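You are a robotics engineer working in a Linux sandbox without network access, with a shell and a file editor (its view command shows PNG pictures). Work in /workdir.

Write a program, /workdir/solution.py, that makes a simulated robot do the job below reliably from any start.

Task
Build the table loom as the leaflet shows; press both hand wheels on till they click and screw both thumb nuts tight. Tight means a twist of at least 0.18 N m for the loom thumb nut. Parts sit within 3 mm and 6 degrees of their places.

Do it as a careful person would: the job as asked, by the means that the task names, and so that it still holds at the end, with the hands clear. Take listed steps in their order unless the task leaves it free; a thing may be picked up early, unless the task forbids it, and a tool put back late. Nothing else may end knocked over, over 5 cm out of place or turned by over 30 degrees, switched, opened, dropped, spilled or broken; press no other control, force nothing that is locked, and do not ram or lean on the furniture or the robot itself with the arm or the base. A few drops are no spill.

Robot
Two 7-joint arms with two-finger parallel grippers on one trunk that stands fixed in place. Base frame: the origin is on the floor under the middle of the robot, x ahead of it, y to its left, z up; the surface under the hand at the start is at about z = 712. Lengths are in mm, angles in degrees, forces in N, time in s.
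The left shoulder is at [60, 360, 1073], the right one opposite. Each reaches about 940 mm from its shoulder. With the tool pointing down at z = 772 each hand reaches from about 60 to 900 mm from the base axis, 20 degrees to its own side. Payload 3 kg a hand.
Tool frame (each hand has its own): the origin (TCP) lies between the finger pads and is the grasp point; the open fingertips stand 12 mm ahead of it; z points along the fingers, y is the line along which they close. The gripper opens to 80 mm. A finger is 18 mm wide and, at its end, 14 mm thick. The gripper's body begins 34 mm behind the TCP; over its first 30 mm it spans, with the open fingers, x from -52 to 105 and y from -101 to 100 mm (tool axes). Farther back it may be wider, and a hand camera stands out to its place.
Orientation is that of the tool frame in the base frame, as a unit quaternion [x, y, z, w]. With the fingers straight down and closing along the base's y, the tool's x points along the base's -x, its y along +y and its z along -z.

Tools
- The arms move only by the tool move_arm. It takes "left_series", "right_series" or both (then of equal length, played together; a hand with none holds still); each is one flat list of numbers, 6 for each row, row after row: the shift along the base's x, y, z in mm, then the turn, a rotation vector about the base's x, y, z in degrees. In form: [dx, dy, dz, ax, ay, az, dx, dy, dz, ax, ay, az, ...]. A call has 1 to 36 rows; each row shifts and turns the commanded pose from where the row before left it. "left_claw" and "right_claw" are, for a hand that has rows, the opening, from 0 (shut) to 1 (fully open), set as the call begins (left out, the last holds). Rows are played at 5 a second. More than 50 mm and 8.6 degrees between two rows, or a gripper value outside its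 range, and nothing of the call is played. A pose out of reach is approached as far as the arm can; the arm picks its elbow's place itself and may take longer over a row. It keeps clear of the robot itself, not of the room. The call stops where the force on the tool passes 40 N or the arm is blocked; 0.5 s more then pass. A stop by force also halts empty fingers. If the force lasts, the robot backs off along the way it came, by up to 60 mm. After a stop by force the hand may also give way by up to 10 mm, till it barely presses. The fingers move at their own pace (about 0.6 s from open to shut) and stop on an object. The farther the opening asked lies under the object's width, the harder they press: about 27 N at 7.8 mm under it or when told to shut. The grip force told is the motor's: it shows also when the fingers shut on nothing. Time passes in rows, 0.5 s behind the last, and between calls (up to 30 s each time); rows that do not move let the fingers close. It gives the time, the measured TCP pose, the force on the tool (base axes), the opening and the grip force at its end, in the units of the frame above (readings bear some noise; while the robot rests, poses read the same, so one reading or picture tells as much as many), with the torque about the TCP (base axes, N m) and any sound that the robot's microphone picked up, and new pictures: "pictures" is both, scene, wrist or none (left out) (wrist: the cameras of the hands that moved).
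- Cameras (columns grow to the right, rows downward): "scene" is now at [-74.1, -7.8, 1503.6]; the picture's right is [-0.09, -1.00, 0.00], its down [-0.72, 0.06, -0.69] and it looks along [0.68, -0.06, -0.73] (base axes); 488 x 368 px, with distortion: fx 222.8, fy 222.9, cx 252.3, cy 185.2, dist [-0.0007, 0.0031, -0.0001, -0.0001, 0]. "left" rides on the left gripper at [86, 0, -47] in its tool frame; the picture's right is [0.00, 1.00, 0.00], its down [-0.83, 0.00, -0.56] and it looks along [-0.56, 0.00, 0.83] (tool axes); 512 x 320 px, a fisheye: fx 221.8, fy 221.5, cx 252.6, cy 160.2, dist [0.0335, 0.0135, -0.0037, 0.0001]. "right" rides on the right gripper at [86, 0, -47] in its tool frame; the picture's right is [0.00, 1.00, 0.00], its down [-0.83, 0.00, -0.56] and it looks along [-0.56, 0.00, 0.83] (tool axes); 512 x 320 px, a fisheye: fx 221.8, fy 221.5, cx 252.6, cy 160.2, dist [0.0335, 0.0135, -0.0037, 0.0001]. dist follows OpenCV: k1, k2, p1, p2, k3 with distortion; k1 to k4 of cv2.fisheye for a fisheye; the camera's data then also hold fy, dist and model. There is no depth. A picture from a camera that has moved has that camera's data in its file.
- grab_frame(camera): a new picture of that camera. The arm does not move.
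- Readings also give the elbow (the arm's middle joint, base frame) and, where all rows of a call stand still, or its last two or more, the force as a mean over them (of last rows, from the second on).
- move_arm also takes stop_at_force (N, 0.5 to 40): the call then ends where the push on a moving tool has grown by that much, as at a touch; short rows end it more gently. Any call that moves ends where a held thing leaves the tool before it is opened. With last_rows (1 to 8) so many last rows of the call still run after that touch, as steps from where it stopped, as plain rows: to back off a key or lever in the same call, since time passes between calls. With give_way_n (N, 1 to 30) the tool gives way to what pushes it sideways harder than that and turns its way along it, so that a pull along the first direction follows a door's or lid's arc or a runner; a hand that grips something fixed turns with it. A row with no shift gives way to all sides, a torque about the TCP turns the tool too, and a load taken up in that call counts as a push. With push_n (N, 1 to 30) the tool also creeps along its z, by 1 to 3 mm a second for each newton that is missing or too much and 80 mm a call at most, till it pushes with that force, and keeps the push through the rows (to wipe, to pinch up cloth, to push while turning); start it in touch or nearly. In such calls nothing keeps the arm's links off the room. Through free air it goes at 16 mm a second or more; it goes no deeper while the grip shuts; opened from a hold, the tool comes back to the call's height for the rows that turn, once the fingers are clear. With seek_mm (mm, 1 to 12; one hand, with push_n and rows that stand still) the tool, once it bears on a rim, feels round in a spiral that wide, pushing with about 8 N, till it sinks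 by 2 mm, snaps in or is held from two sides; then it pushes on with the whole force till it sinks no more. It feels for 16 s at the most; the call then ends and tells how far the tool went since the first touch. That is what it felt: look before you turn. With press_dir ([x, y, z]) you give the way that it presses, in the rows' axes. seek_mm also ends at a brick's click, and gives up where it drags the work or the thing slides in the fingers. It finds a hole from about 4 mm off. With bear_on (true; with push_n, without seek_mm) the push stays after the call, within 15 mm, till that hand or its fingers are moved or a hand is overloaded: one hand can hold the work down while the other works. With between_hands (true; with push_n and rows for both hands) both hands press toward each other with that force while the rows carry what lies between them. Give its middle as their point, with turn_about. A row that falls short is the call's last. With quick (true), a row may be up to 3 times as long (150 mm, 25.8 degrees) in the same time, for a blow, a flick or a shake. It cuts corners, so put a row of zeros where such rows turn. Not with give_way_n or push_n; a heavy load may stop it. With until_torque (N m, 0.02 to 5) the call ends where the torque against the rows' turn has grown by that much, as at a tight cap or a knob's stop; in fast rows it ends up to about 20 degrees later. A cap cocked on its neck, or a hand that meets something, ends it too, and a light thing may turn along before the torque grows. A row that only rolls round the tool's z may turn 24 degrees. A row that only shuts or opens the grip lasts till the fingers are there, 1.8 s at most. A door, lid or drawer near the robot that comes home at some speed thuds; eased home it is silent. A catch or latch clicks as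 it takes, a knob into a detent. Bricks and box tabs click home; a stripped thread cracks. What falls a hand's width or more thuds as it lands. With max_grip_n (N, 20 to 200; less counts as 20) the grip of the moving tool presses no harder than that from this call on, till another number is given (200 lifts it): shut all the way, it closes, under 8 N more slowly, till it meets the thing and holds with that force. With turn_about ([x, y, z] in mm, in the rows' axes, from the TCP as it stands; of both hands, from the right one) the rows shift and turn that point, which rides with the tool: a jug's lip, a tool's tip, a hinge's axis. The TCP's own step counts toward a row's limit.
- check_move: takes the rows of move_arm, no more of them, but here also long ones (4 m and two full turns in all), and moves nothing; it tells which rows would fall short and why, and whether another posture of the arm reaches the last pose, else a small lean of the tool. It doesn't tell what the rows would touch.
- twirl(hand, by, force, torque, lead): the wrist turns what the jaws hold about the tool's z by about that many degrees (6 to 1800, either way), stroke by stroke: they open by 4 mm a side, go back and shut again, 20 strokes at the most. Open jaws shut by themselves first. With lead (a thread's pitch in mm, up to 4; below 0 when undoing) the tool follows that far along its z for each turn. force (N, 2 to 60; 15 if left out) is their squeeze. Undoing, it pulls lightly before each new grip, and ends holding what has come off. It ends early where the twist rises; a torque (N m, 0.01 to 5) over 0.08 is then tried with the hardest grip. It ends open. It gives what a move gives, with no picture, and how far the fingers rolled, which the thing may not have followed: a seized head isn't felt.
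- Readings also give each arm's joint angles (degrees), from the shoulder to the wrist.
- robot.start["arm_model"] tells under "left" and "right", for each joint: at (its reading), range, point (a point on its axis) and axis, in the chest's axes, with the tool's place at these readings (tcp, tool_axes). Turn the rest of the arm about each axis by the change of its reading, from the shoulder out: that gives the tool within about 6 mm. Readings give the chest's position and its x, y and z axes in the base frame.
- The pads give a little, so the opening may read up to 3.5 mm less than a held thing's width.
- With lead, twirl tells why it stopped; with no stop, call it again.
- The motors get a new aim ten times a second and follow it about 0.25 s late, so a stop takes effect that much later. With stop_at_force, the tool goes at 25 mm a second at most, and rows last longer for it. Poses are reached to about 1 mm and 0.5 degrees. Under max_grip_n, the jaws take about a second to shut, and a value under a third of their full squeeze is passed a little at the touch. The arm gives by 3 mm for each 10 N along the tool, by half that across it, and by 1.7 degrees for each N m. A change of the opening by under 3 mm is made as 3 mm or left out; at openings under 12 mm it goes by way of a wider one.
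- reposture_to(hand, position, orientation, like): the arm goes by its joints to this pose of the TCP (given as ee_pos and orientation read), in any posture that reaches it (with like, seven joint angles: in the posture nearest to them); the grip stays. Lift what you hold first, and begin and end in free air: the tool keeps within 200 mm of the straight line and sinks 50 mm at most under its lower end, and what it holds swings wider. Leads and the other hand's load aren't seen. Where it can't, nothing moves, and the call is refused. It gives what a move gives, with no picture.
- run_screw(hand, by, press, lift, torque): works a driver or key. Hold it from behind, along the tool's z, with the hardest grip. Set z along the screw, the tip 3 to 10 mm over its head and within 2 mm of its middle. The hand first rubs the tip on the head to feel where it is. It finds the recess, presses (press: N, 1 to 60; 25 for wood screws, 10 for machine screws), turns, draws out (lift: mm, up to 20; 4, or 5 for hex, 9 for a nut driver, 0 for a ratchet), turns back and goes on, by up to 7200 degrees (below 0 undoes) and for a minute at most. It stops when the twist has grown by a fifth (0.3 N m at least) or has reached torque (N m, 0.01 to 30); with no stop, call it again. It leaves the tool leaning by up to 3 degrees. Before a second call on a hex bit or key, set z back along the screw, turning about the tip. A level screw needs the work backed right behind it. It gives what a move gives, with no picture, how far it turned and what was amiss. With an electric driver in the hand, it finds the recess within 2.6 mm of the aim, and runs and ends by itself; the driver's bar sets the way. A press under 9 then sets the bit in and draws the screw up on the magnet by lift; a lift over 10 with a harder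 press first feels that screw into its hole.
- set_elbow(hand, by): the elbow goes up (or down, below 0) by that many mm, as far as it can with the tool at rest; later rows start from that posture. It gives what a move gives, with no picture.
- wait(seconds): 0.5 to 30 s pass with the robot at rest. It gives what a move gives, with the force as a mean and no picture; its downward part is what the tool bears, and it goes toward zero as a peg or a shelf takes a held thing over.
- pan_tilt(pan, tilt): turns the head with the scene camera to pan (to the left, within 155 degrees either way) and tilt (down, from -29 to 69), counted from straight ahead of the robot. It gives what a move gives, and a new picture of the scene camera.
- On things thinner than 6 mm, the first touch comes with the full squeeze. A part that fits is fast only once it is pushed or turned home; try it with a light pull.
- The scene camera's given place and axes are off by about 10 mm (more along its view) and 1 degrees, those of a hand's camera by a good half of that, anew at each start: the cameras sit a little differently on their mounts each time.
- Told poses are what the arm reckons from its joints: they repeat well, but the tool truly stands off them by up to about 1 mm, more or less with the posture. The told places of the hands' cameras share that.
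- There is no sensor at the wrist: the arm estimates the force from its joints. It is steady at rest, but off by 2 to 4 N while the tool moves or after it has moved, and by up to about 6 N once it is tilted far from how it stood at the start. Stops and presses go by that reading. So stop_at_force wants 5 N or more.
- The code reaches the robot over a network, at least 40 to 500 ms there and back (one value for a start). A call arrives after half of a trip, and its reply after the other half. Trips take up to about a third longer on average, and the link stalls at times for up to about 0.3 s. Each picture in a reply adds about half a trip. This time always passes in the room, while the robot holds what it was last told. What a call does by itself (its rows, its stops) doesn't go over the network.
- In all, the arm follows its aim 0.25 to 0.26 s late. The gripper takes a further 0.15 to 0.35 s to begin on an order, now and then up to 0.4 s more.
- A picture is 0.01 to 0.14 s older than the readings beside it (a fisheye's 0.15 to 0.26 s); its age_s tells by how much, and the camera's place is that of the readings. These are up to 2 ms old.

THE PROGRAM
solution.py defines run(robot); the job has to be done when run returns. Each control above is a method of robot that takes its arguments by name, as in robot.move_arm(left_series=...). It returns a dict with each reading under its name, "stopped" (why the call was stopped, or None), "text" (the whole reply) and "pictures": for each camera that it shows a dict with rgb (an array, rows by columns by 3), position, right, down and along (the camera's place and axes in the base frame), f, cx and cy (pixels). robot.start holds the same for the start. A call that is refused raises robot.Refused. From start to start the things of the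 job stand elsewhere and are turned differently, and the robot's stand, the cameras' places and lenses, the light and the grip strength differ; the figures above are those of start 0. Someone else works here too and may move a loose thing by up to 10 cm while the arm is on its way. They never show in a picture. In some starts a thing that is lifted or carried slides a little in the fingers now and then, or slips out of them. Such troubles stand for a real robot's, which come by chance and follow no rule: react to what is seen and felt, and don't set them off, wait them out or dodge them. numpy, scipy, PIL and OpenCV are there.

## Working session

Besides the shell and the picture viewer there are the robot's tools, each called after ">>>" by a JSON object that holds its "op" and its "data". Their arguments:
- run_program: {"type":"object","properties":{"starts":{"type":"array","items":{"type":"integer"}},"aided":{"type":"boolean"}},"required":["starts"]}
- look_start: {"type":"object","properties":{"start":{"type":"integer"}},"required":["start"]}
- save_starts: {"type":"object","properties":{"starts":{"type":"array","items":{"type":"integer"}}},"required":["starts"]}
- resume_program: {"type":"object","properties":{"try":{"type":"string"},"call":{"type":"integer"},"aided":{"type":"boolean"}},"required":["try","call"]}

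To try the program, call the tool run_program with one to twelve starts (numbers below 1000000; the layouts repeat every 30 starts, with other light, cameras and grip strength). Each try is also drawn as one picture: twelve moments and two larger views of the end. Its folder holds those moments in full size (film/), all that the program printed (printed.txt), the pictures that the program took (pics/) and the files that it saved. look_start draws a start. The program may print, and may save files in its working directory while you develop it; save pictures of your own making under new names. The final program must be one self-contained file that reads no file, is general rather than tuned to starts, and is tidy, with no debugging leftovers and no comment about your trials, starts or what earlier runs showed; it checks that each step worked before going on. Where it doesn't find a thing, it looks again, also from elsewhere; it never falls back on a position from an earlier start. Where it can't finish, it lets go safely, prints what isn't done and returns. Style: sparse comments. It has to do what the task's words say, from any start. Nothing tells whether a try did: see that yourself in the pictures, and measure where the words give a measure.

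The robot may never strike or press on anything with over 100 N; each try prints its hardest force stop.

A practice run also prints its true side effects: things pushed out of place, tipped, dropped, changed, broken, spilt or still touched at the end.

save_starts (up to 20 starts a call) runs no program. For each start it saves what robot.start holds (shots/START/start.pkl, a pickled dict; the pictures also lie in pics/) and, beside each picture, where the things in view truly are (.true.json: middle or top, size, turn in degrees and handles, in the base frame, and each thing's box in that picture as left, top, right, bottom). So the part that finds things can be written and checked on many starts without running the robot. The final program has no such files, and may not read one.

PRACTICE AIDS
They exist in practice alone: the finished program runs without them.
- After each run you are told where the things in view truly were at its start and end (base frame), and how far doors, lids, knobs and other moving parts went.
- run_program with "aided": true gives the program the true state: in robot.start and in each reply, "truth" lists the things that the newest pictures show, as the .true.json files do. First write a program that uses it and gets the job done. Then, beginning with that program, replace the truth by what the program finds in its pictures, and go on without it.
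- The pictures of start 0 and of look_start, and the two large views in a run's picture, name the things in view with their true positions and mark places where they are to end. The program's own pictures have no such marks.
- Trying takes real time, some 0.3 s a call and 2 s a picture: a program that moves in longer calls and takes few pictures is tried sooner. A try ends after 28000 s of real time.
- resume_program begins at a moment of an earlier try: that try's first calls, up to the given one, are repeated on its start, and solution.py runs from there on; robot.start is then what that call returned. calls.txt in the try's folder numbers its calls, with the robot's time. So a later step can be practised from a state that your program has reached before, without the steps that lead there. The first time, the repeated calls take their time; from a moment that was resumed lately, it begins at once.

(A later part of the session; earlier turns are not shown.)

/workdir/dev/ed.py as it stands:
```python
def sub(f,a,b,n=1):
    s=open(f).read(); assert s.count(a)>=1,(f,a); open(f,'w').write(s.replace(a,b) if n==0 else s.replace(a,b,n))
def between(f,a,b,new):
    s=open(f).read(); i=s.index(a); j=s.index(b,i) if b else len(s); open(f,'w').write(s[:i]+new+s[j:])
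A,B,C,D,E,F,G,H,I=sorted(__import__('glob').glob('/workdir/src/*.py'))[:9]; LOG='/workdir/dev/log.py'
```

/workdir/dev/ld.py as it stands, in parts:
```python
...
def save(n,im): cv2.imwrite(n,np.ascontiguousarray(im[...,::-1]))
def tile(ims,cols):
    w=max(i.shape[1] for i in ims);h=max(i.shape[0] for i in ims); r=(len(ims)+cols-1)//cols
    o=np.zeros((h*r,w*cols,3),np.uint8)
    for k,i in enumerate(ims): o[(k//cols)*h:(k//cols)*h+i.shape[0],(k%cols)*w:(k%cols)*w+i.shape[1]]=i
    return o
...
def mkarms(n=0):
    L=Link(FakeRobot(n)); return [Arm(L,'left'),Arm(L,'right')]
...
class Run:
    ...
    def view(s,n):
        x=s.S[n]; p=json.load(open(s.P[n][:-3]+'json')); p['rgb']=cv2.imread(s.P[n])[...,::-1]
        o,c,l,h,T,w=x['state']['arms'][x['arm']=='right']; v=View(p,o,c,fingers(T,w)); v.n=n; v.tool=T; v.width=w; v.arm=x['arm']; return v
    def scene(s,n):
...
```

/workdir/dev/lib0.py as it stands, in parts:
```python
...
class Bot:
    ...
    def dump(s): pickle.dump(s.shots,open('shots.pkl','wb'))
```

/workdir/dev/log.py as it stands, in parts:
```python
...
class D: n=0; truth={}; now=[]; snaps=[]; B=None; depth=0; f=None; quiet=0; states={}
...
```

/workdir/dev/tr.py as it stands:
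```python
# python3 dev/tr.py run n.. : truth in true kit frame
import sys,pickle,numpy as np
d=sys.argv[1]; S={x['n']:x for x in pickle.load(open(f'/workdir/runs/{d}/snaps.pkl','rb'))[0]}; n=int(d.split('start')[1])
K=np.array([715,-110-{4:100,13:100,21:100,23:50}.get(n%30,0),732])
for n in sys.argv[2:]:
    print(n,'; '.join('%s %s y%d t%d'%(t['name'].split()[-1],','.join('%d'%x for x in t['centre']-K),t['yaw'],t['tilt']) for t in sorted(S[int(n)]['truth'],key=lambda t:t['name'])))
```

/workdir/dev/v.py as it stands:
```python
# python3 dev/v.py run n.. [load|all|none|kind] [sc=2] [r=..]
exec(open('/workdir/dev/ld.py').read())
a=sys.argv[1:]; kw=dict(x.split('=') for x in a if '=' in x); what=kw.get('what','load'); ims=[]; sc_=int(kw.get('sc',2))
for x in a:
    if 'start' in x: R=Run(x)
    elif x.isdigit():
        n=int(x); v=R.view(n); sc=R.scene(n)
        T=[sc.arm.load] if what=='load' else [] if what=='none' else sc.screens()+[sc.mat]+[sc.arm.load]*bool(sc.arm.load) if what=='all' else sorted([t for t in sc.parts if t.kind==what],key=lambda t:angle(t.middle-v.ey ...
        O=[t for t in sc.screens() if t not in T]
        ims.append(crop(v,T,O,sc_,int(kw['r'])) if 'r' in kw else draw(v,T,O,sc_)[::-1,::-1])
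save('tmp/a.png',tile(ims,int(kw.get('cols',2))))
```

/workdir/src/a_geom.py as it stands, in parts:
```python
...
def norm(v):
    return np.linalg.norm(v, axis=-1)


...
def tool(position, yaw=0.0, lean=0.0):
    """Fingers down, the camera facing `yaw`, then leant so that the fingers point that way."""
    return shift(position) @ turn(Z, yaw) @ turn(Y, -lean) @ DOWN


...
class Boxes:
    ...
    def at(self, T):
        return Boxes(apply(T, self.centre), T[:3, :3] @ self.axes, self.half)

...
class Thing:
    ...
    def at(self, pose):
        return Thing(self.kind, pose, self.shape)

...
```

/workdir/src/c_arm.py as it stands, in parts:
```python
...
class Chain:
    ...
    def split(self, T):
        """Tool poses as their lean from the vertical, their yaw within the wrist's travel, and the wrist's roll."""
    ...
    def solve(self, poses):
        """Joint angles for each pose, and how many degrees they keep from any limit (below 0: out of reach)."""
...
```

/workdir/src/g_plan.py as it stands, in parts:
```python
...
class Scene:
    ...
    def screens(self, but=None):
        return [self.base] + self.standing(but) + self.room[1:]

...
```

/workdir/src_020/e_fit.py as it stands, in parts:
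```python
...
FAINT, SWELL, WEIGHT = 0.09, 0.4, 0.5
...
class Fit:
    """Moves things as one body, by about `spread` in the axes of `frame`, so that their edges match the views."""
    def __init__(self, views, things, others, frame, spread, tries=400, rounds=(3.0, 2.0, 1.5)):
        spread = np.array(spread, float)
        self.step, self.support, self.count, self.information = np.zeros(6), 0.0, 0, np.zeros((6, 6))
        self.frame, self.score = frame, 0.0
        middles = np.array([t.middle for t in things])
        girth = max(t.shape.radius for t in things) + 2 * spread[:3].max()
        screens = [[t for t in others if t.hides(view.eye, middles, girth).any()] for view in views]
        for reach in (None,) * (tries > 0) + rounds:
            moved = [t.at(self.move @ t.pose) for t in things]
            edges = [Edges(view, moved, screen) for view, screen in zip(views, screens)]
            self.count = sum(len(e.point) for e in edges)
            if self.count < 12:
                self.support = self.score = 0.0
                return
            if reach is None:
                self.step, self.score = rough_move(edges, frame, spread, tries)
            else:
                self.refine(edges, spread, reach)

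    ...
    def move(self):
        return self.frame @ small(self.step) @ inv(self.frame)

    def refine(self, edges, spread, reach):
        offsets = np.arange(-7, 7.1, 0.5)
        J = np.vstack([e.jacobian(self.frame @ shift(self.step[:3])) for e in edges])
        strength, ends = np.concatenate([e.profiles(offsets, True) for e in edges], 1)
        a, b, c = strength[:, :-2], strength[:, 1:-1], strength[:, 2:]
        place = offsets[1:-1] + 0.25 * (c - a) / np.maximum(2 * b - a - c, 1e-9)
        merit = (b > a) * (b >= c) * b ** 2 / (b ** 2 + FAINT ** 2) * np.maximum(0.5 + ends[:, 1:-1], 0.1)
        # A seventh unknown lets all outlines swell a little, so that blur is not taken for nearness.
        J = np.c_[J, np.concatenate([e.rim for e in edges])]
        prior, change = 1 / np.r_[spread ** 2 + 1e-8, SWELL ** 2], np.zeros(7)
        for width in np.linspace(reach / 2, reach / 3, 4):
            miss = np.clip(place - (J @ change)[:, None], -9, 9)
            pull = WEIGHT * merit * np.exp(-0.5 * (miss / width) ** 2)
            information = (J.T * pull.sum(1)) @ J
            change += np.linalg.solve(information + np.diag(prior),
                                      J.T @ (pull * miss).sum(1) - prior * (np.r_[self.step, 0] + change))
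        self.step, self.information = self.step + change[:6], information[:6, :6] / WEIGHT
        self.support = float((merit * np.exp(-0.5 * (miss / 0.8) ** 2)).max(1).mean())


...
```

View /workdir/tmp/a.png

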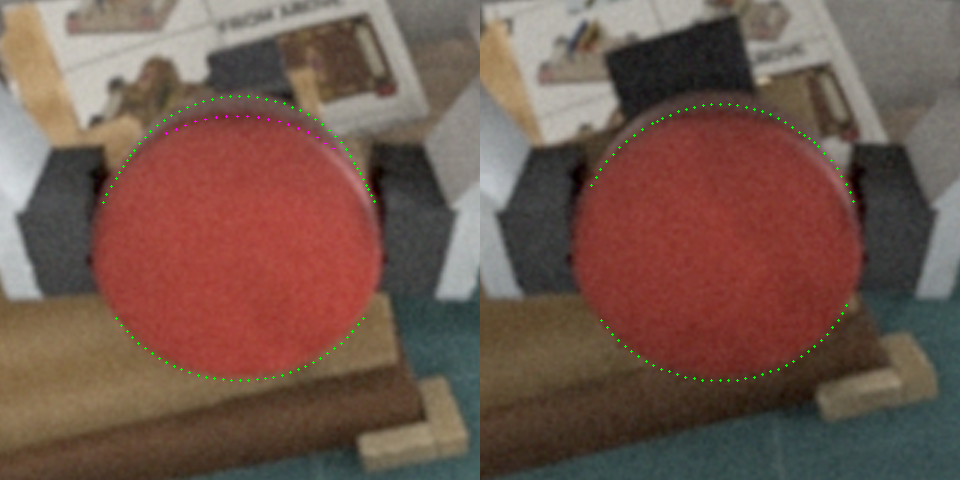

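```bash
cd /workdir && cat dev/p0.py; cat > /tmp/e.py <<'E'
exec(open('dev/ed.py').read())
sub(E,'''        merit = (b > a) * (b >= c) * b ** 2 / (b ** 2 + FAINT ** 2) * np.maximum(0.5 + ends[:, 1:-1], 0.1)
''','''        ridge = (b > a) * (b >= c) * b ** 2 / (b ** 2 + FAINT ** 2)
        merit = ridge * np.maximum(0.5 + ends[:, 1:-1], 0.1)
''')
sub(E,'''        self.support = float((merit * np.exp(-0.5 * (miss / 0.8) ** 2)).max(1).mean())''','''        self.support, self.outline = ((m * np.exp(-0.5 * (miss / w) ** 2)).max(1).mean() for m, w in ((merit, 0.8), (ridge, 1.2)))''')
sub(E,'self.frame, self.score = frame, 0.0','self.frame, self.score, self.outline = frame, 0.0, 0.0')
E
python3 /tmp/e.py; cat > dev/t20.py <<'E'
exec(open('/workdir/dev/ld.py').read())
# first gauge of each carry: hypotheses against the truth
out=[]
for d in sys.argv[2:]:
    R=Run(d); prev=False
    for n in sorted(R.S):
        x=R.S[n]; st=x['state']; o,c,l,h,P,w=st['arms'][x['arm']=='right']
        first=l is not None and not prev; prev=l is not None
        if not first: continue
        sc=R.scene(n); v=R.view(n); th=sc.arm.load
        T=[t for t in x['truth'] if {'wheel':'hand wheel'}.get(th.kind,th.kind) in t['name']]
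        t=min(T,key=lambda t:norm(t['centre']-th.middle)) if T else None
        row=[]
        for spread in ((1, 0.4, 0.7, 0.4, 1.5, 0.4), (2, 0.4, 5, 0.4, 1, 0.4), (4, 0.4, 4, 0.4, 9, 0.4)):
            f=Fit([v],[th],sc.screens(),P,spread,800); s=th.at(f.move@th.pose)
            row.append((f.support+f.score,f.outline,f.step,(s.middle-t['centre'])@P[:3,:3] if t else np.zeros(3)))
        out.append((d,n,th.kind,row))
pickle.dump(out,open(sys.argv[1],'wb'))
E
export OMP_NUM_THREADS=1 OPENBLAS_NUM_THREADS=1; (python3 dev/t20.py tmp/g1.pkl $(ls runs | grep ^020) & python3 dev/t20.py tmp/g2.pkl $(ls runs | grep ^021); wait); python3 - <<'E'
import pickle,numpy as np
np.set_printoptions(precision=1,suppress=True)
O=pickle.load(open('tmp/g1.pkl','rb'))+pickle.load(open('tmp/g2.pkl','rb')); print(len(O))
for d,n,k,r in O:
    m=[x[0] for x in r]; b=int(np.argmax(m))
    if m[b]-m[0]>.07 or np.linalg.norm(r[0][3])>3.3: print(d[1:3],d[9:],n,k,'m',*['%.2f'%x for x in m],'o',*['%.2f'%x[1] for x in r],r[b][2][[0,2,4]],'err',r[0][3][[0,2]],r[b][3][[0,2]])
for k in sorted({o[2] for o in O}):
    S=np.array([o[3][0][2] for o in O if o[2]==k]); print(k,len(S),'mean',S.mean(0),'sd',S.std(0))
E
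```

```text
import numpy as np
K=np.array([715,-110,732])
def T(robot,tag,cam='scene',only=('key','beam','wheel','side','nut')):
    r=robot.grab_frame(camera=cam)
    print(tag,'; '.join('%s %s t%d'%(t['name'].split()[-1][0],','.join('%d'%x for x in t['centre']-K),t['tilt']) for t in sorted(r['truth'],key=lambda t:t['name']) if t['name'].split()[-1] in only))
def X(r): return ' | '.join(l for l in r['text'].split('\n') if l.startswith(('heard','fingers','strokes','stopped','right_ft','right_wrist','right_ee')))
201
20 0 56 key m 1.47 1.62 1.76 o 0.76 0.73 0.92 [-3.6  2.1  3.9] err [-0.9 -2.7] [-3.8 -0.2]
20 0 150 beam m 1.02 1.03 1.03 o 0.70 0.70 0.70 [-0.2 -0.2 -0.3] err [-2.1 -2.8] [-2.1 -2.9]
20 10 349 key m 1.20 1.33 1.48 o 0.63 0.67 0.79 [-2.7 -0.4  4.1] err [ 1.4 -2.7] [ 0.3 -3. ]
20 10 657 key m 1.14 1.23 1.16 o 0.66 0.72 0.65 [-1.7 -0.7 -0. ] err [-0.1 -0.9] [-0.5 -0.9]
20 12 268 key m 1.83 1.94 1.93 o 0.61 0.65 0.65 [ 2.3 -0.7  0.1] err [-0.4  0.4] [ 1.8 -0.5]
20 12 358 wheel m 1.72 1.77 1.80 o 0.61 0.63 0.64 [-1.9  1.7 -1.3] err [  0.6 -75. ] [ -0.8 -73.8]
20 12 714 nut m 1.34 1.35 1.35 o 0.66 0.66 0.67 [-0.2  0.5  0.1] err [ 40.7 -37.2] [ 40.3 -36.9]
20 14 264 key m 0.62 0.72 1.40 o 0.39 0.42 0.72 [-10.2   3.9 -21.4] err [3.4 1.9] [-10.6   5.5]
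20 14 373 wheel m 2.08 2.09 2.11 o 0.78 0.77 0.86 [ 0.5 -0.2  0.4] err [  2.2 -73.9] [  2.7 -74.7]
20 17 275 wheel m 2.14 2.14 2.22 o 0.80 0.80 0.81 [-1.1 -0.2  3.3] err [  0.9 -76.3] [  0.6 -76.1]
20 17 374 yellow heddle m 1.36 1.70 1.69 o 0.69 0.85 0.86 [ 1.4  5.6 -0. ] err [-0.6 -6.3] [-0.2 -1. ]
20 3 78 key m 0.47 0.82 0.99 o 0.40 0.64 0.78 [-4.6 -1.9 -2.9] err [ 3.1 -1.7] [-0.5 -2.4]
20 3 99 shuttle m 0.76 0.74 0.96 o 0.34 0.34 0.55 [ 2.7 -2.6 -4.5] err [-5.2  1.1] [-3.1 -1.1]
20 4 82 key m 1.28 1.35 1.45 o 0.73 0.79 0.83 [-2.3 -2.2  2.1] err [-0.6 -0.7] [-0.2 -1.1]
20 4 307 wheel m 1.96 1.94 1.97 o 0.74 0.74 0.75 [ 0.  -0.2  1. ] err [  0.8 -75.3] [  0.9 -75.5]
20 4 371 rod m 0.74 0.74 0.83 o 0.64 0.65 0.61 [ 1.5 -2.6  1.8] err [ 0.  -1.6] [ 1.8 -3.9]
20 4 408 yellow heddle m 1.45 1.52 1.50 o 0.73 0.78 0.75 [-0.2 -0.9 -0.3] err [ 0.6 -0.4] [-0.2 -1.1]
21 30 68 key m 1.56 1.60 1.64 o 0.71 0.73 0.80 [-3.9  2.1  1. ] err [-0.9  0.4] [-3.6  2.5]
21 31 290 wheel m 2.22 2.18 2.31 o 0.87 0.79 0.87 [-0.6  0.2  4.7] err [  1.8 -76.1] [  1.5 -75.7]
21 32 261 wheel m 1.54 1.55 1.71 o 0.65 0.60 0.78 [ 0.3 -0.8  1.4] err [-3.   0.2] [-2.3 -1. ]
21 32 306 wheel m 1.69 1.71 2.03 o 0.70 0.71 0.82 [-1.7  0.7  7.6] err [  0.6 -73.7] [  0.  -73.7]
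21 33 98 shuttle m 0.61 0.87 1.29 o 0.33 0.47 0.59 [ 4.  -4.  -5.5] err [-3.9  0.9] [-1.2 -1.4]
21 33 324 wheel m 2.16 2.15 2.16 o 0.86 0.85 0.86 [ 0.6 -0.6 -0.8] err [  0.1 -75. ] [  0.5 -75.2]
21 33 466 nut m 1.47 1.49 1.52 o 0.86 0.86 0.86 [-1.7  0.3  0.9] err [ 115.2 -165.3] [ 114.3 -164.7]
21 39 271 key m 1.21 1.35 1.34 o 0.67 0.74 0.74 [-0.3  3.   0. ] err [ 0.7 -1.9] [-1.2 -0.3]
21 39 352 wheel m 2.01 2.07 2.15 o 0.76 0.72 0.78 [-1.7  0.6  3.7] err [  1.4 -74.8] [  0.6 -74.2]
21 40 275 key m 1.58 1.44 1.81 o 0.76 0.63 0.88 [-2.7  2.7  2.4] err [-1.9  1.5] [-4.4  3. ]
21 40 353 wheel m 1.94 1.97 2.12 o 0.69 0.69 0.78 [-0.4 -0.3  2.4] err [ -0.7 -75.5] [ -0.6 -75.9]
21 41 67 key m 1.20 1.24 1.31 o 0.63 0.64 0.72 [-2.4 -0.9  3.1] err [ 0.7 -2.1] [ 0.6 -2.5]
21 46 402 wheel m 1.41 1.55 1.74 o 0.61 0.60 0.70 [-2.4  1.4  8.3] err [-2.4 -0.4] [-3.8  0.7]
bar 6 mean [-0.6 -0.3  0.3 -0.1  0.1  0.1] sd [0.3 0.4 0.3 0.  0.2 0.2]
beam 28 mean [-0.3  0.  -0.2 -0.   0.1  0. ] sd [0.3 0.4 0.3 0.  0.3 0.1]
blue heddle 5 mean [ 0.5  0.  -0.   0.3  0.1 -0. ] sd [0.4 0.2 0.4 0.3 0.3 0.1]
key 82 mean [-0.3  0.2 -0.2 -0.   0.1  0. ] sd [0.7 0.3 0.5 0.1 0.6 0.1]
nut 6 mean [-0.2 -0.1 -0.   0.   0.4  0. ] sd [0.3 0.2 0.2 0.  0.3 0. ]
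rod 10 mean [-0.2 -0.3 -0.1  0.   0.3 -0. ] sd [0.3 0.2 0.2 0.  0.3 0.1]
shuttle 7 mean [-0.  -0.  -0.4  0.  -0.   0.1] sd [0.5 0.4 0.3 0.1 0.6 0.1]
side 32 mean [ 0.2  0.2 -0.3  0.1  0.4  0.1] sd [0.6 0.4 0.3 0.1 0.5 0.1]
wheel 20 mean [-0.2 -0.  -0.1  0.  -0.2  0. ] sd [0.3 0.3 0.5 0.  0.5 0. ]
yellow heddle 5 mean [ 0.1 -0.1 -0.1 -0.2  0.3 -0. ] sd [0.4 0.3 0.2 0.3 0.5 0.1]
```

```bash
cd /workdir && cp src_020/e_fit.py src/e_fit.py && cat > solution.py <<'E'
import numpy as np
def run(robot):
    def show(tag,r): print(tag,r['right_ee_pos'],r['right_wrist_force'],(r['stopped'] or '')[:30],[l for l in r['text'].split('\n') if not l.startswith(('time','left','right','chest','head','truth','stop'))])
    def T():
        r=robot.grab_frame(camera='right'); print([(np.array(t['centre'])-[715,-110,732]).tolist()+[t['yaw'],t['tilt']] for t in r['truth'] if 'side' in t['name']])
    show('0',robot.start); T()
    a=np.arange(1,25)*np.pi/4; r=np.minimum(a/8,1)*2.5
    P=np.c_[r*np.cos(a),r*np.sin(a),np.full(24,-2.5),0*a,0*a,0.5*np.sin(a*1.5)]
    P=np.vstack([np.zeros(6),P,[0,0,-2.5,0,0,0]]); D=np.diff(P,axis=0)
    for k in range(0,25,8): show('j',robot.move_arm(right_series=D[k:k+8].ravel().tolist()))
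    show('f',robot.move_arm(right_series=[0,0,-3,0,0,0]*4,stop_at_force=8)); T()
E
```

```text
(no output)
```

>>> {"op": "resume_program", "data": {"try": "021_start46", "call": 143, "aided": true}}

```text
start 46: the program ran to its end; ended at 285 s after 7 calls; force stops 0; side effects: loom side1 is still touched; picture: runs/022_start46/film.png
truly, at the start (base frame, mm): loom side middle [665.0, 235.0, 784.0], turned 0.0 degrees; loom side middle [665.0, 175.0, 784.0], turned 0.0 degrees; loom beam middle [727.0, -285.0, 731.0], turned -90.0 degrees; loom rod middle [735.0, -405.0, 726.0], turned -90.0 degrees; blue heddle middle [740.0, 115.0, 757.0], turned -90.0 degrees; loom beam middle [727.0, -345.0, 731.0], turned -90.0 degrees; loom rod middle [735.0, -455.0, 726.0], turned -90.0 degrees; yellow heddle middle [740.0, 60.0, 757.0], turned -90.0 degrees; bearing key middle [568.0, 102.0, 731.0], turned -117.0 degrees; bearing key middle [853.0, -77.0, 721.0], turned 98.0 degrees; bearing key middle [500.0, 42.0, 725.0], turned -143.0 degrees; bearing key middle [645.0, 281.0, 725.0], turned 130.0 degrees; loom top bar middle [543.0, -80.0, 731.0], turned 0.0 degrees; loom shuttle middle [521.0, -375.0, 726.0], turned -162.0 degrees; loom hand wheel middle [580.0, -284.0, 738.0], turned -90.0 degrees; loom thumb nut middle [603.0, -489.0, 724.0], turned -96.0 degrees
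truly, at the end (base frame, mm): loom side middle [655.0, -110.0, 788.0], turned -89.0 degrees; loom side middle [776.0, -110.0, 789.0], turned 90.0 degrees; loom beam middle [727.0, -285.0, 731.0], turned -90.0 degrees; loom rod middle [735.0, -405.0, 726.0], turned -90.0 degrees; blue heddle middle [740.0, 115.0, 757.0], turned -90.0 degrees; loom beam middle [727.0, -345.0, 731.0], turned -90.0 degrees; loom rod middle [735.0, -455.0, 726.0], turned -90.0 degrees; yellow heddle middle [740.0, 60.0, 757.0], turned -90.0 degrees; bearing key middle [568.0, 102.0, 731.0], turned -117.0 degrees; bearing key middle [546.0, -210.0, 727.0], turned -60.0 degrees; bearing key middle [500.0, 42.0, 725.0], turned -143.0 degrees; bearing key middle [645.0, 281.0, 725.0], turned 130.0 degrees; loom top bar middle [543.0, -80.0, 731.0], turned 0.0 degrees; loom shuttle middle [521.0, -375.0, 726.0], turned -162.0 degrees; loom hand wheel middle [580.0, -284.0, 738.0], turned -90.0 degrees; loom thumb nut middle [603.0, -489.0, 724.0], turned -96.0 degrees
0 [775.6, -109.2, 832.8] [-1.3, -2.9, -0.5] stopped in row 3 (right hand): []
[[-60.0, 0.0, 56.0, -90.0, 0], [60.0, -1.0, 64.0, 90.0, 1]]
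j [776.7, -109.1, 829.2] [-2.5, -4.6, -1.6]  []
j [776.6, -109.0, 830.0] [-4.1, -3.9, -0.9]  []
j [777.0, -109.2, 830.2] [-2.7, -2.3, -0.3]  []
j [775.9, -108.3, 829.5] [1.2, -1.5, -2.2]  []
f [775.9, -107.8, 825.6] [1.3, -3.0, 0.3] stopped in row 4 (right hand): []
[[-60.0, 0.0, 56.0, -89.0, 0], [61.0, 0.0, 57.0, 90.0, 0]]
```

```bash
cd /workdir && export OMP_NUM_THREADS=1 OPENBLAS_NUM_THREADS=1; n=$(grep -m1 TROUBLE runs/021_start41/log.txt | awk '{print $1}'); W=200 ./L 021_start41 $((n-8)) $((n+25)) | head -24; N=$(python3 -c "
import pickle;S=pickle.load(open('runs/021_start41/snaps.pkl','rb'))[0];print(*[s['n'] for s in S if s['n']>$n][:4])"); python3 dev/tr.py 021_start41 $N | tr ';' '\n' | grep "side\|heddle" | head -4; python3 dev/v.py 021_start41 $N what=none sc=1 cols=2; ./L 021_start30 60 175 | grep "inspect ->\|slide_h" | head -8
```

```text
94 track side (v94) mark 1.40 [0.6 0.1 0.1 0 0.3 -0.1] TRUE err[0.6 1.2 1.7] yaw 179.9/0 tilt 0.3/0
96 . r [665.5 176.1 820.9] F [-0.5 0.8 0.2] w 27.5 
98 . r [665.4 176.8 846.4] F [-1.0 0.3 -0.6] w 12.0 
98 put right [60.0 0 0] [0 0 17.0]
98 wound right False [-114.0, -72.0, 134.0, 54.0, 42.0, 61.0, 30.0] [45.0, 62.0, -4.0, 56.0, -4.0, 55.0, 46.0]
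99 . r [664.6 173.6 1000.1] F [0.7 0.2 -0.6] w 0 heard: thud | the held thing left the tool
100 !! TROUBLE lost the side
100 ===== far side
100 search side side[-302.5 -431.0 232.5]
104 discover -> side[-60.0 0 56.5]
106 discover -> side[-60.0 0 56.5]
109 home_in (v106,v109,v104) side[-28.0 -220.0 -3.0] side[-28.5 -217.7 -4.0] mark 0.66 TRUE err[32.3 -217.1 -59.8] yaw 142.0/90 tilt 78.2/0
109 home_in (v106,v109,v104) side[-34.0 -229.0 -3.0] side[-40.5 -221.3 2.1] mark 0.68 TRUE err[20.3 -220.6 -53.6] yaw 140.7/90 tilt 76.6/0
109 home_in (v104) side[-91.0 -148.0 -3.0] side[-90.8 -147.0 -0.4] mark 0.56 TRUE err[-29.9 -146.2 -56.0] yaw 100.6/90 tilt 74.1/0
109 home_in (v104) side[-76.0 -157.0 -3.0] side[-71.8 -155.2 2.7] mark 0.55 TRUE err[-10.9 -154.5 -53.0] yaw 68.2/90 tilt 87.6/0
109 home_in (v104) side[-76.0 -142.0 -3.0] side[-68.5 -142.2 3.0] mark 0.63 TRUE err[-7.5 -141.5 -52.7] yaw 97.4/90 tilt 75.6/0
109 home_in (v106,v109,v104) side[-25.0 -214.0 -3.0] side[-28.7 -209.4 -3.3] mark 0.70 TRUE err[32.1 -208.7 -59.0] yaw 158.8/90 tilt 78.7/0
109 discover -> side[-60.0 0 56.5]
114 wound left False [-57.0, 46.0, 65.0, 125.0, -36.0, 30.0, -46.0] [-8.0, 20.0, 19.0, 126.0, 33.0, 29.0, -94.0]
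 heddle 25,220,26 y-90 t9
 side -60,0,56 y-90 t0
 side -49,245,43 y0 t40
 heddle 25,170,25 y-90 t0
99 slide_heddles key[138.0 123.2 -7.0]
105 inspect -> key[137.3 123.4 -7.8] up[1.0 0 0]TRUE err[-0.5 0.2 0.8] yaw 131.7/146 tilt 90.0/90
105 slide_heddles key[137.3 123.4 -7.8]
105 slide_heddles key[137.3 123.4 -7.8]
109 inspect -> key[137.0 123.3 -7.0] up[1.0 0 0]TRUE err[-0.6 -0.2 1.7] yaw 36.2/146 tilt 90.0/90
109 slide_heddles key[137.0 123.3 -7.0]
109 slide_heddles key[137.0 123.3 -7.0]
113 inspect -> key[137.4 123.2 -7.0] up[1.0 0 0]TRUE err[-0.6 0 1.2] yaw 147.4/146 tilt 90.0/90
```

View /workdir/tmp/a.png

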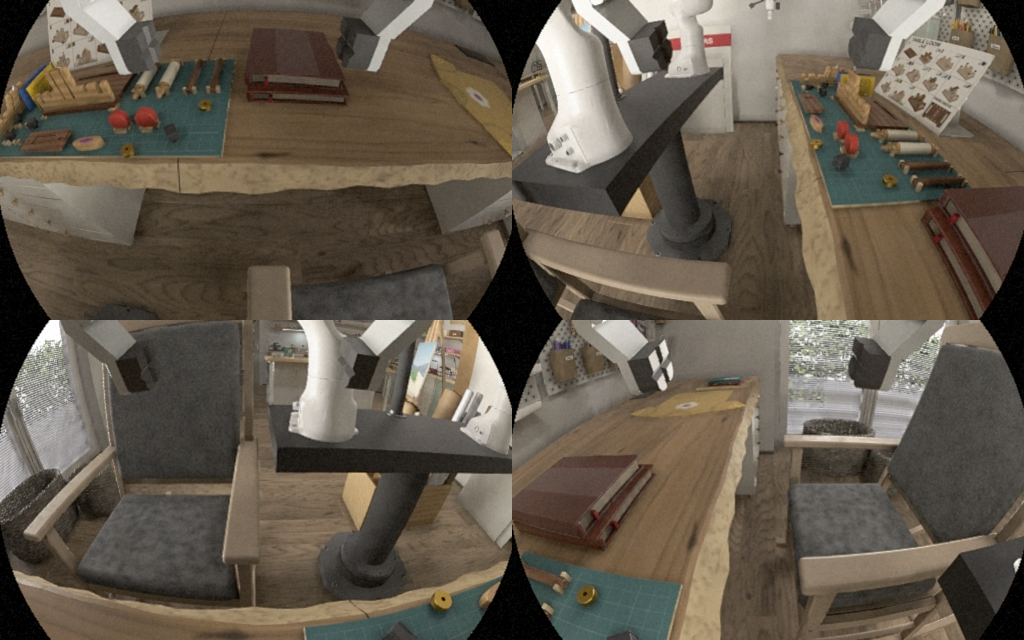

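```bash
cd /workdir && export OMP_NUM_THREADS=1 OPENBLAS_NUM_THREADS=1; grep wound runs/021_start41/log.txt | head -4 | sed 's/  */ /g; s/\.0//g'; python3 - <<'E'
exec(open('/workdir/dev/ld.py').read())
ims=[cv2.resize(cv2.imread(glob.glob(f'shots/{n}/pics/*scene.png')[0])[:300,:,::-1],(270,166),interpolation=cv2.INTER_AREA) for n in range(30)]
save('tmp/a.png',tile(ims,5))
a=mkarms(0)[0]
for p in [(420,540,1000),(560,620,950),(600,600,980),(620,560,1000),(560,680,980),(500,430,730),(500,430,900)]: print(p,a.chain.solve([tool(p)])[0].round())
E
```

```text
 98 219.4 wound right False [-114, -72, 134, 54, 42, 61, 30] [45, 62, -4, 56, -4, 55, 46]
 114 260.3 wound left False [-57, 46, 65, 125, -36, 30, -46] [-8, 20, 19, 126, 33, 29, -94]
 126 278.1 wound left False [-19, 51, 62, 99, -49, 62, -91] [30, 30, 1, 102, 2, 49, -120]
 150 328.4 wound left False [-148, 36, 122, 149, -36, 58, 1] [-27, -20, -0, 151, 0, 48, -27]
(420, 540, 1000) [[-27. -20.  -0. 151.   0.  49. -27.]]
(560, 620, 950) [[-27.  11.  -0. 123.   0.  46. -27.]]
(600, 600, 980) [[-24.  13.  -0. 116.   0.  51. -24.]]
(620, 560, 1000) [[-20.  12.  -0. 114.   0.  54. -20.]]
(560, 680, 980) [[-33.  13.  -0. 115.   0.  52. -33.]]
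(500, 430, 730) [[ -9.  30.   0. 143.   0.   7.  -9.]]
(500, 430, 900) [[ -9.   0.  -0. 148.   0.  32.  -9.]]
```

View /workdir/tmp/a.png

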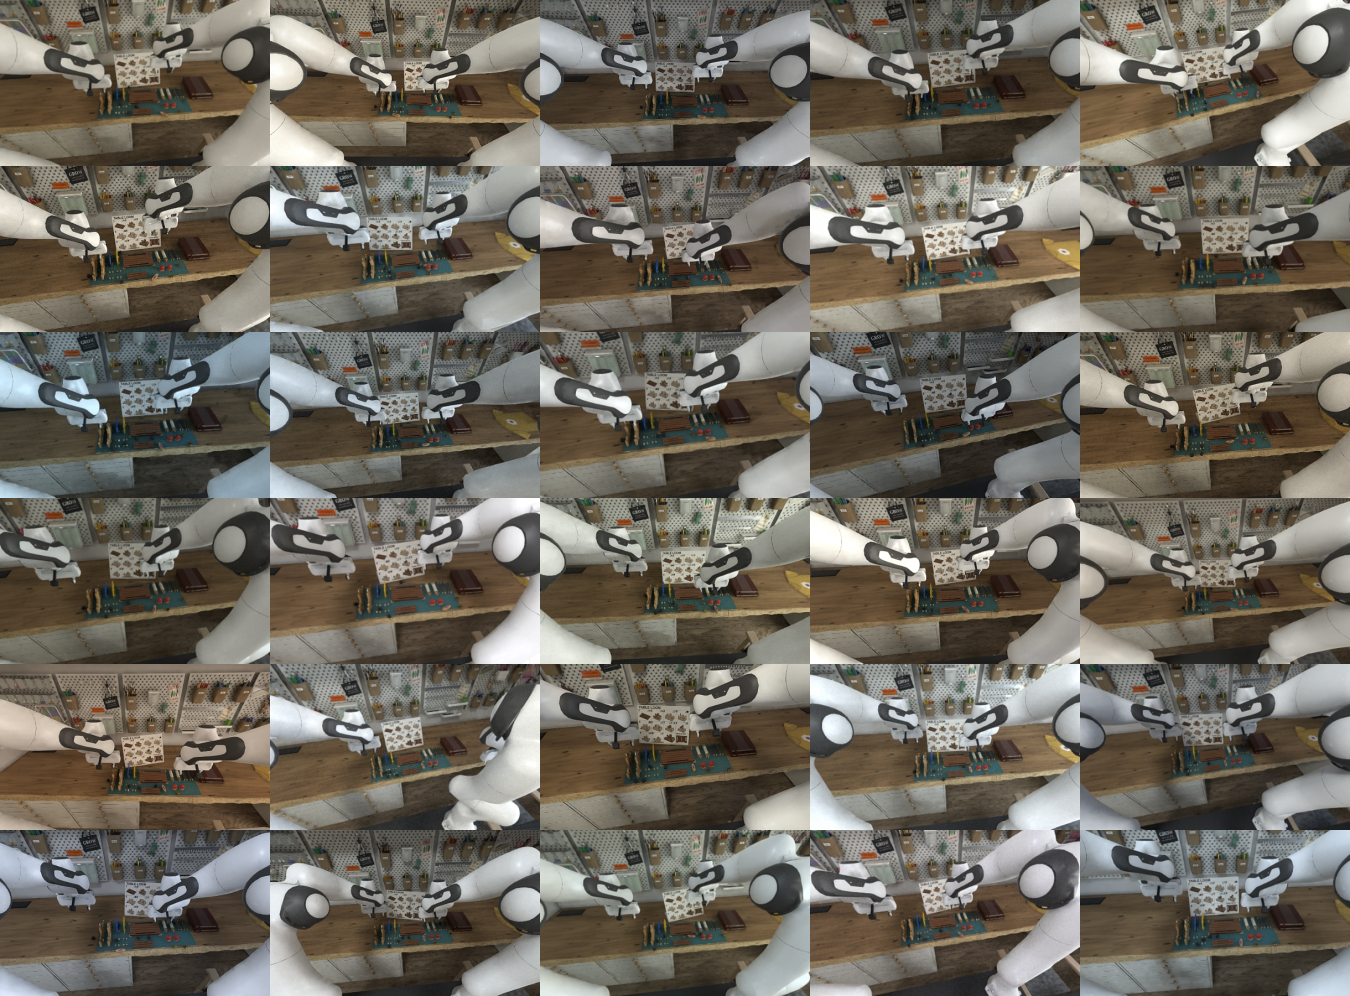

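```bash
cd /workdir; wc -l src/*.py; ls runs | tail -20
```

```text
  231 src/a_geom.py
   81 src/b_parts.py
  179 src/c_arm.py
  134 src/d_view.py
  159 src/e_fit.py
  151 src/f_find.py
  278 src/g_plan.py
  220 src/h_look.py
  371 src/i_build.py
 1804 total
017_start22
018_start22
019_start22
020_start0
020_start1
020_start10
020_start12
020_start14
020_start17
020_start3
020_start4
021_start30
021_start31
021_start32
021_start33
021_start39
021_start40
021_start41
021_start46
022_start46
```

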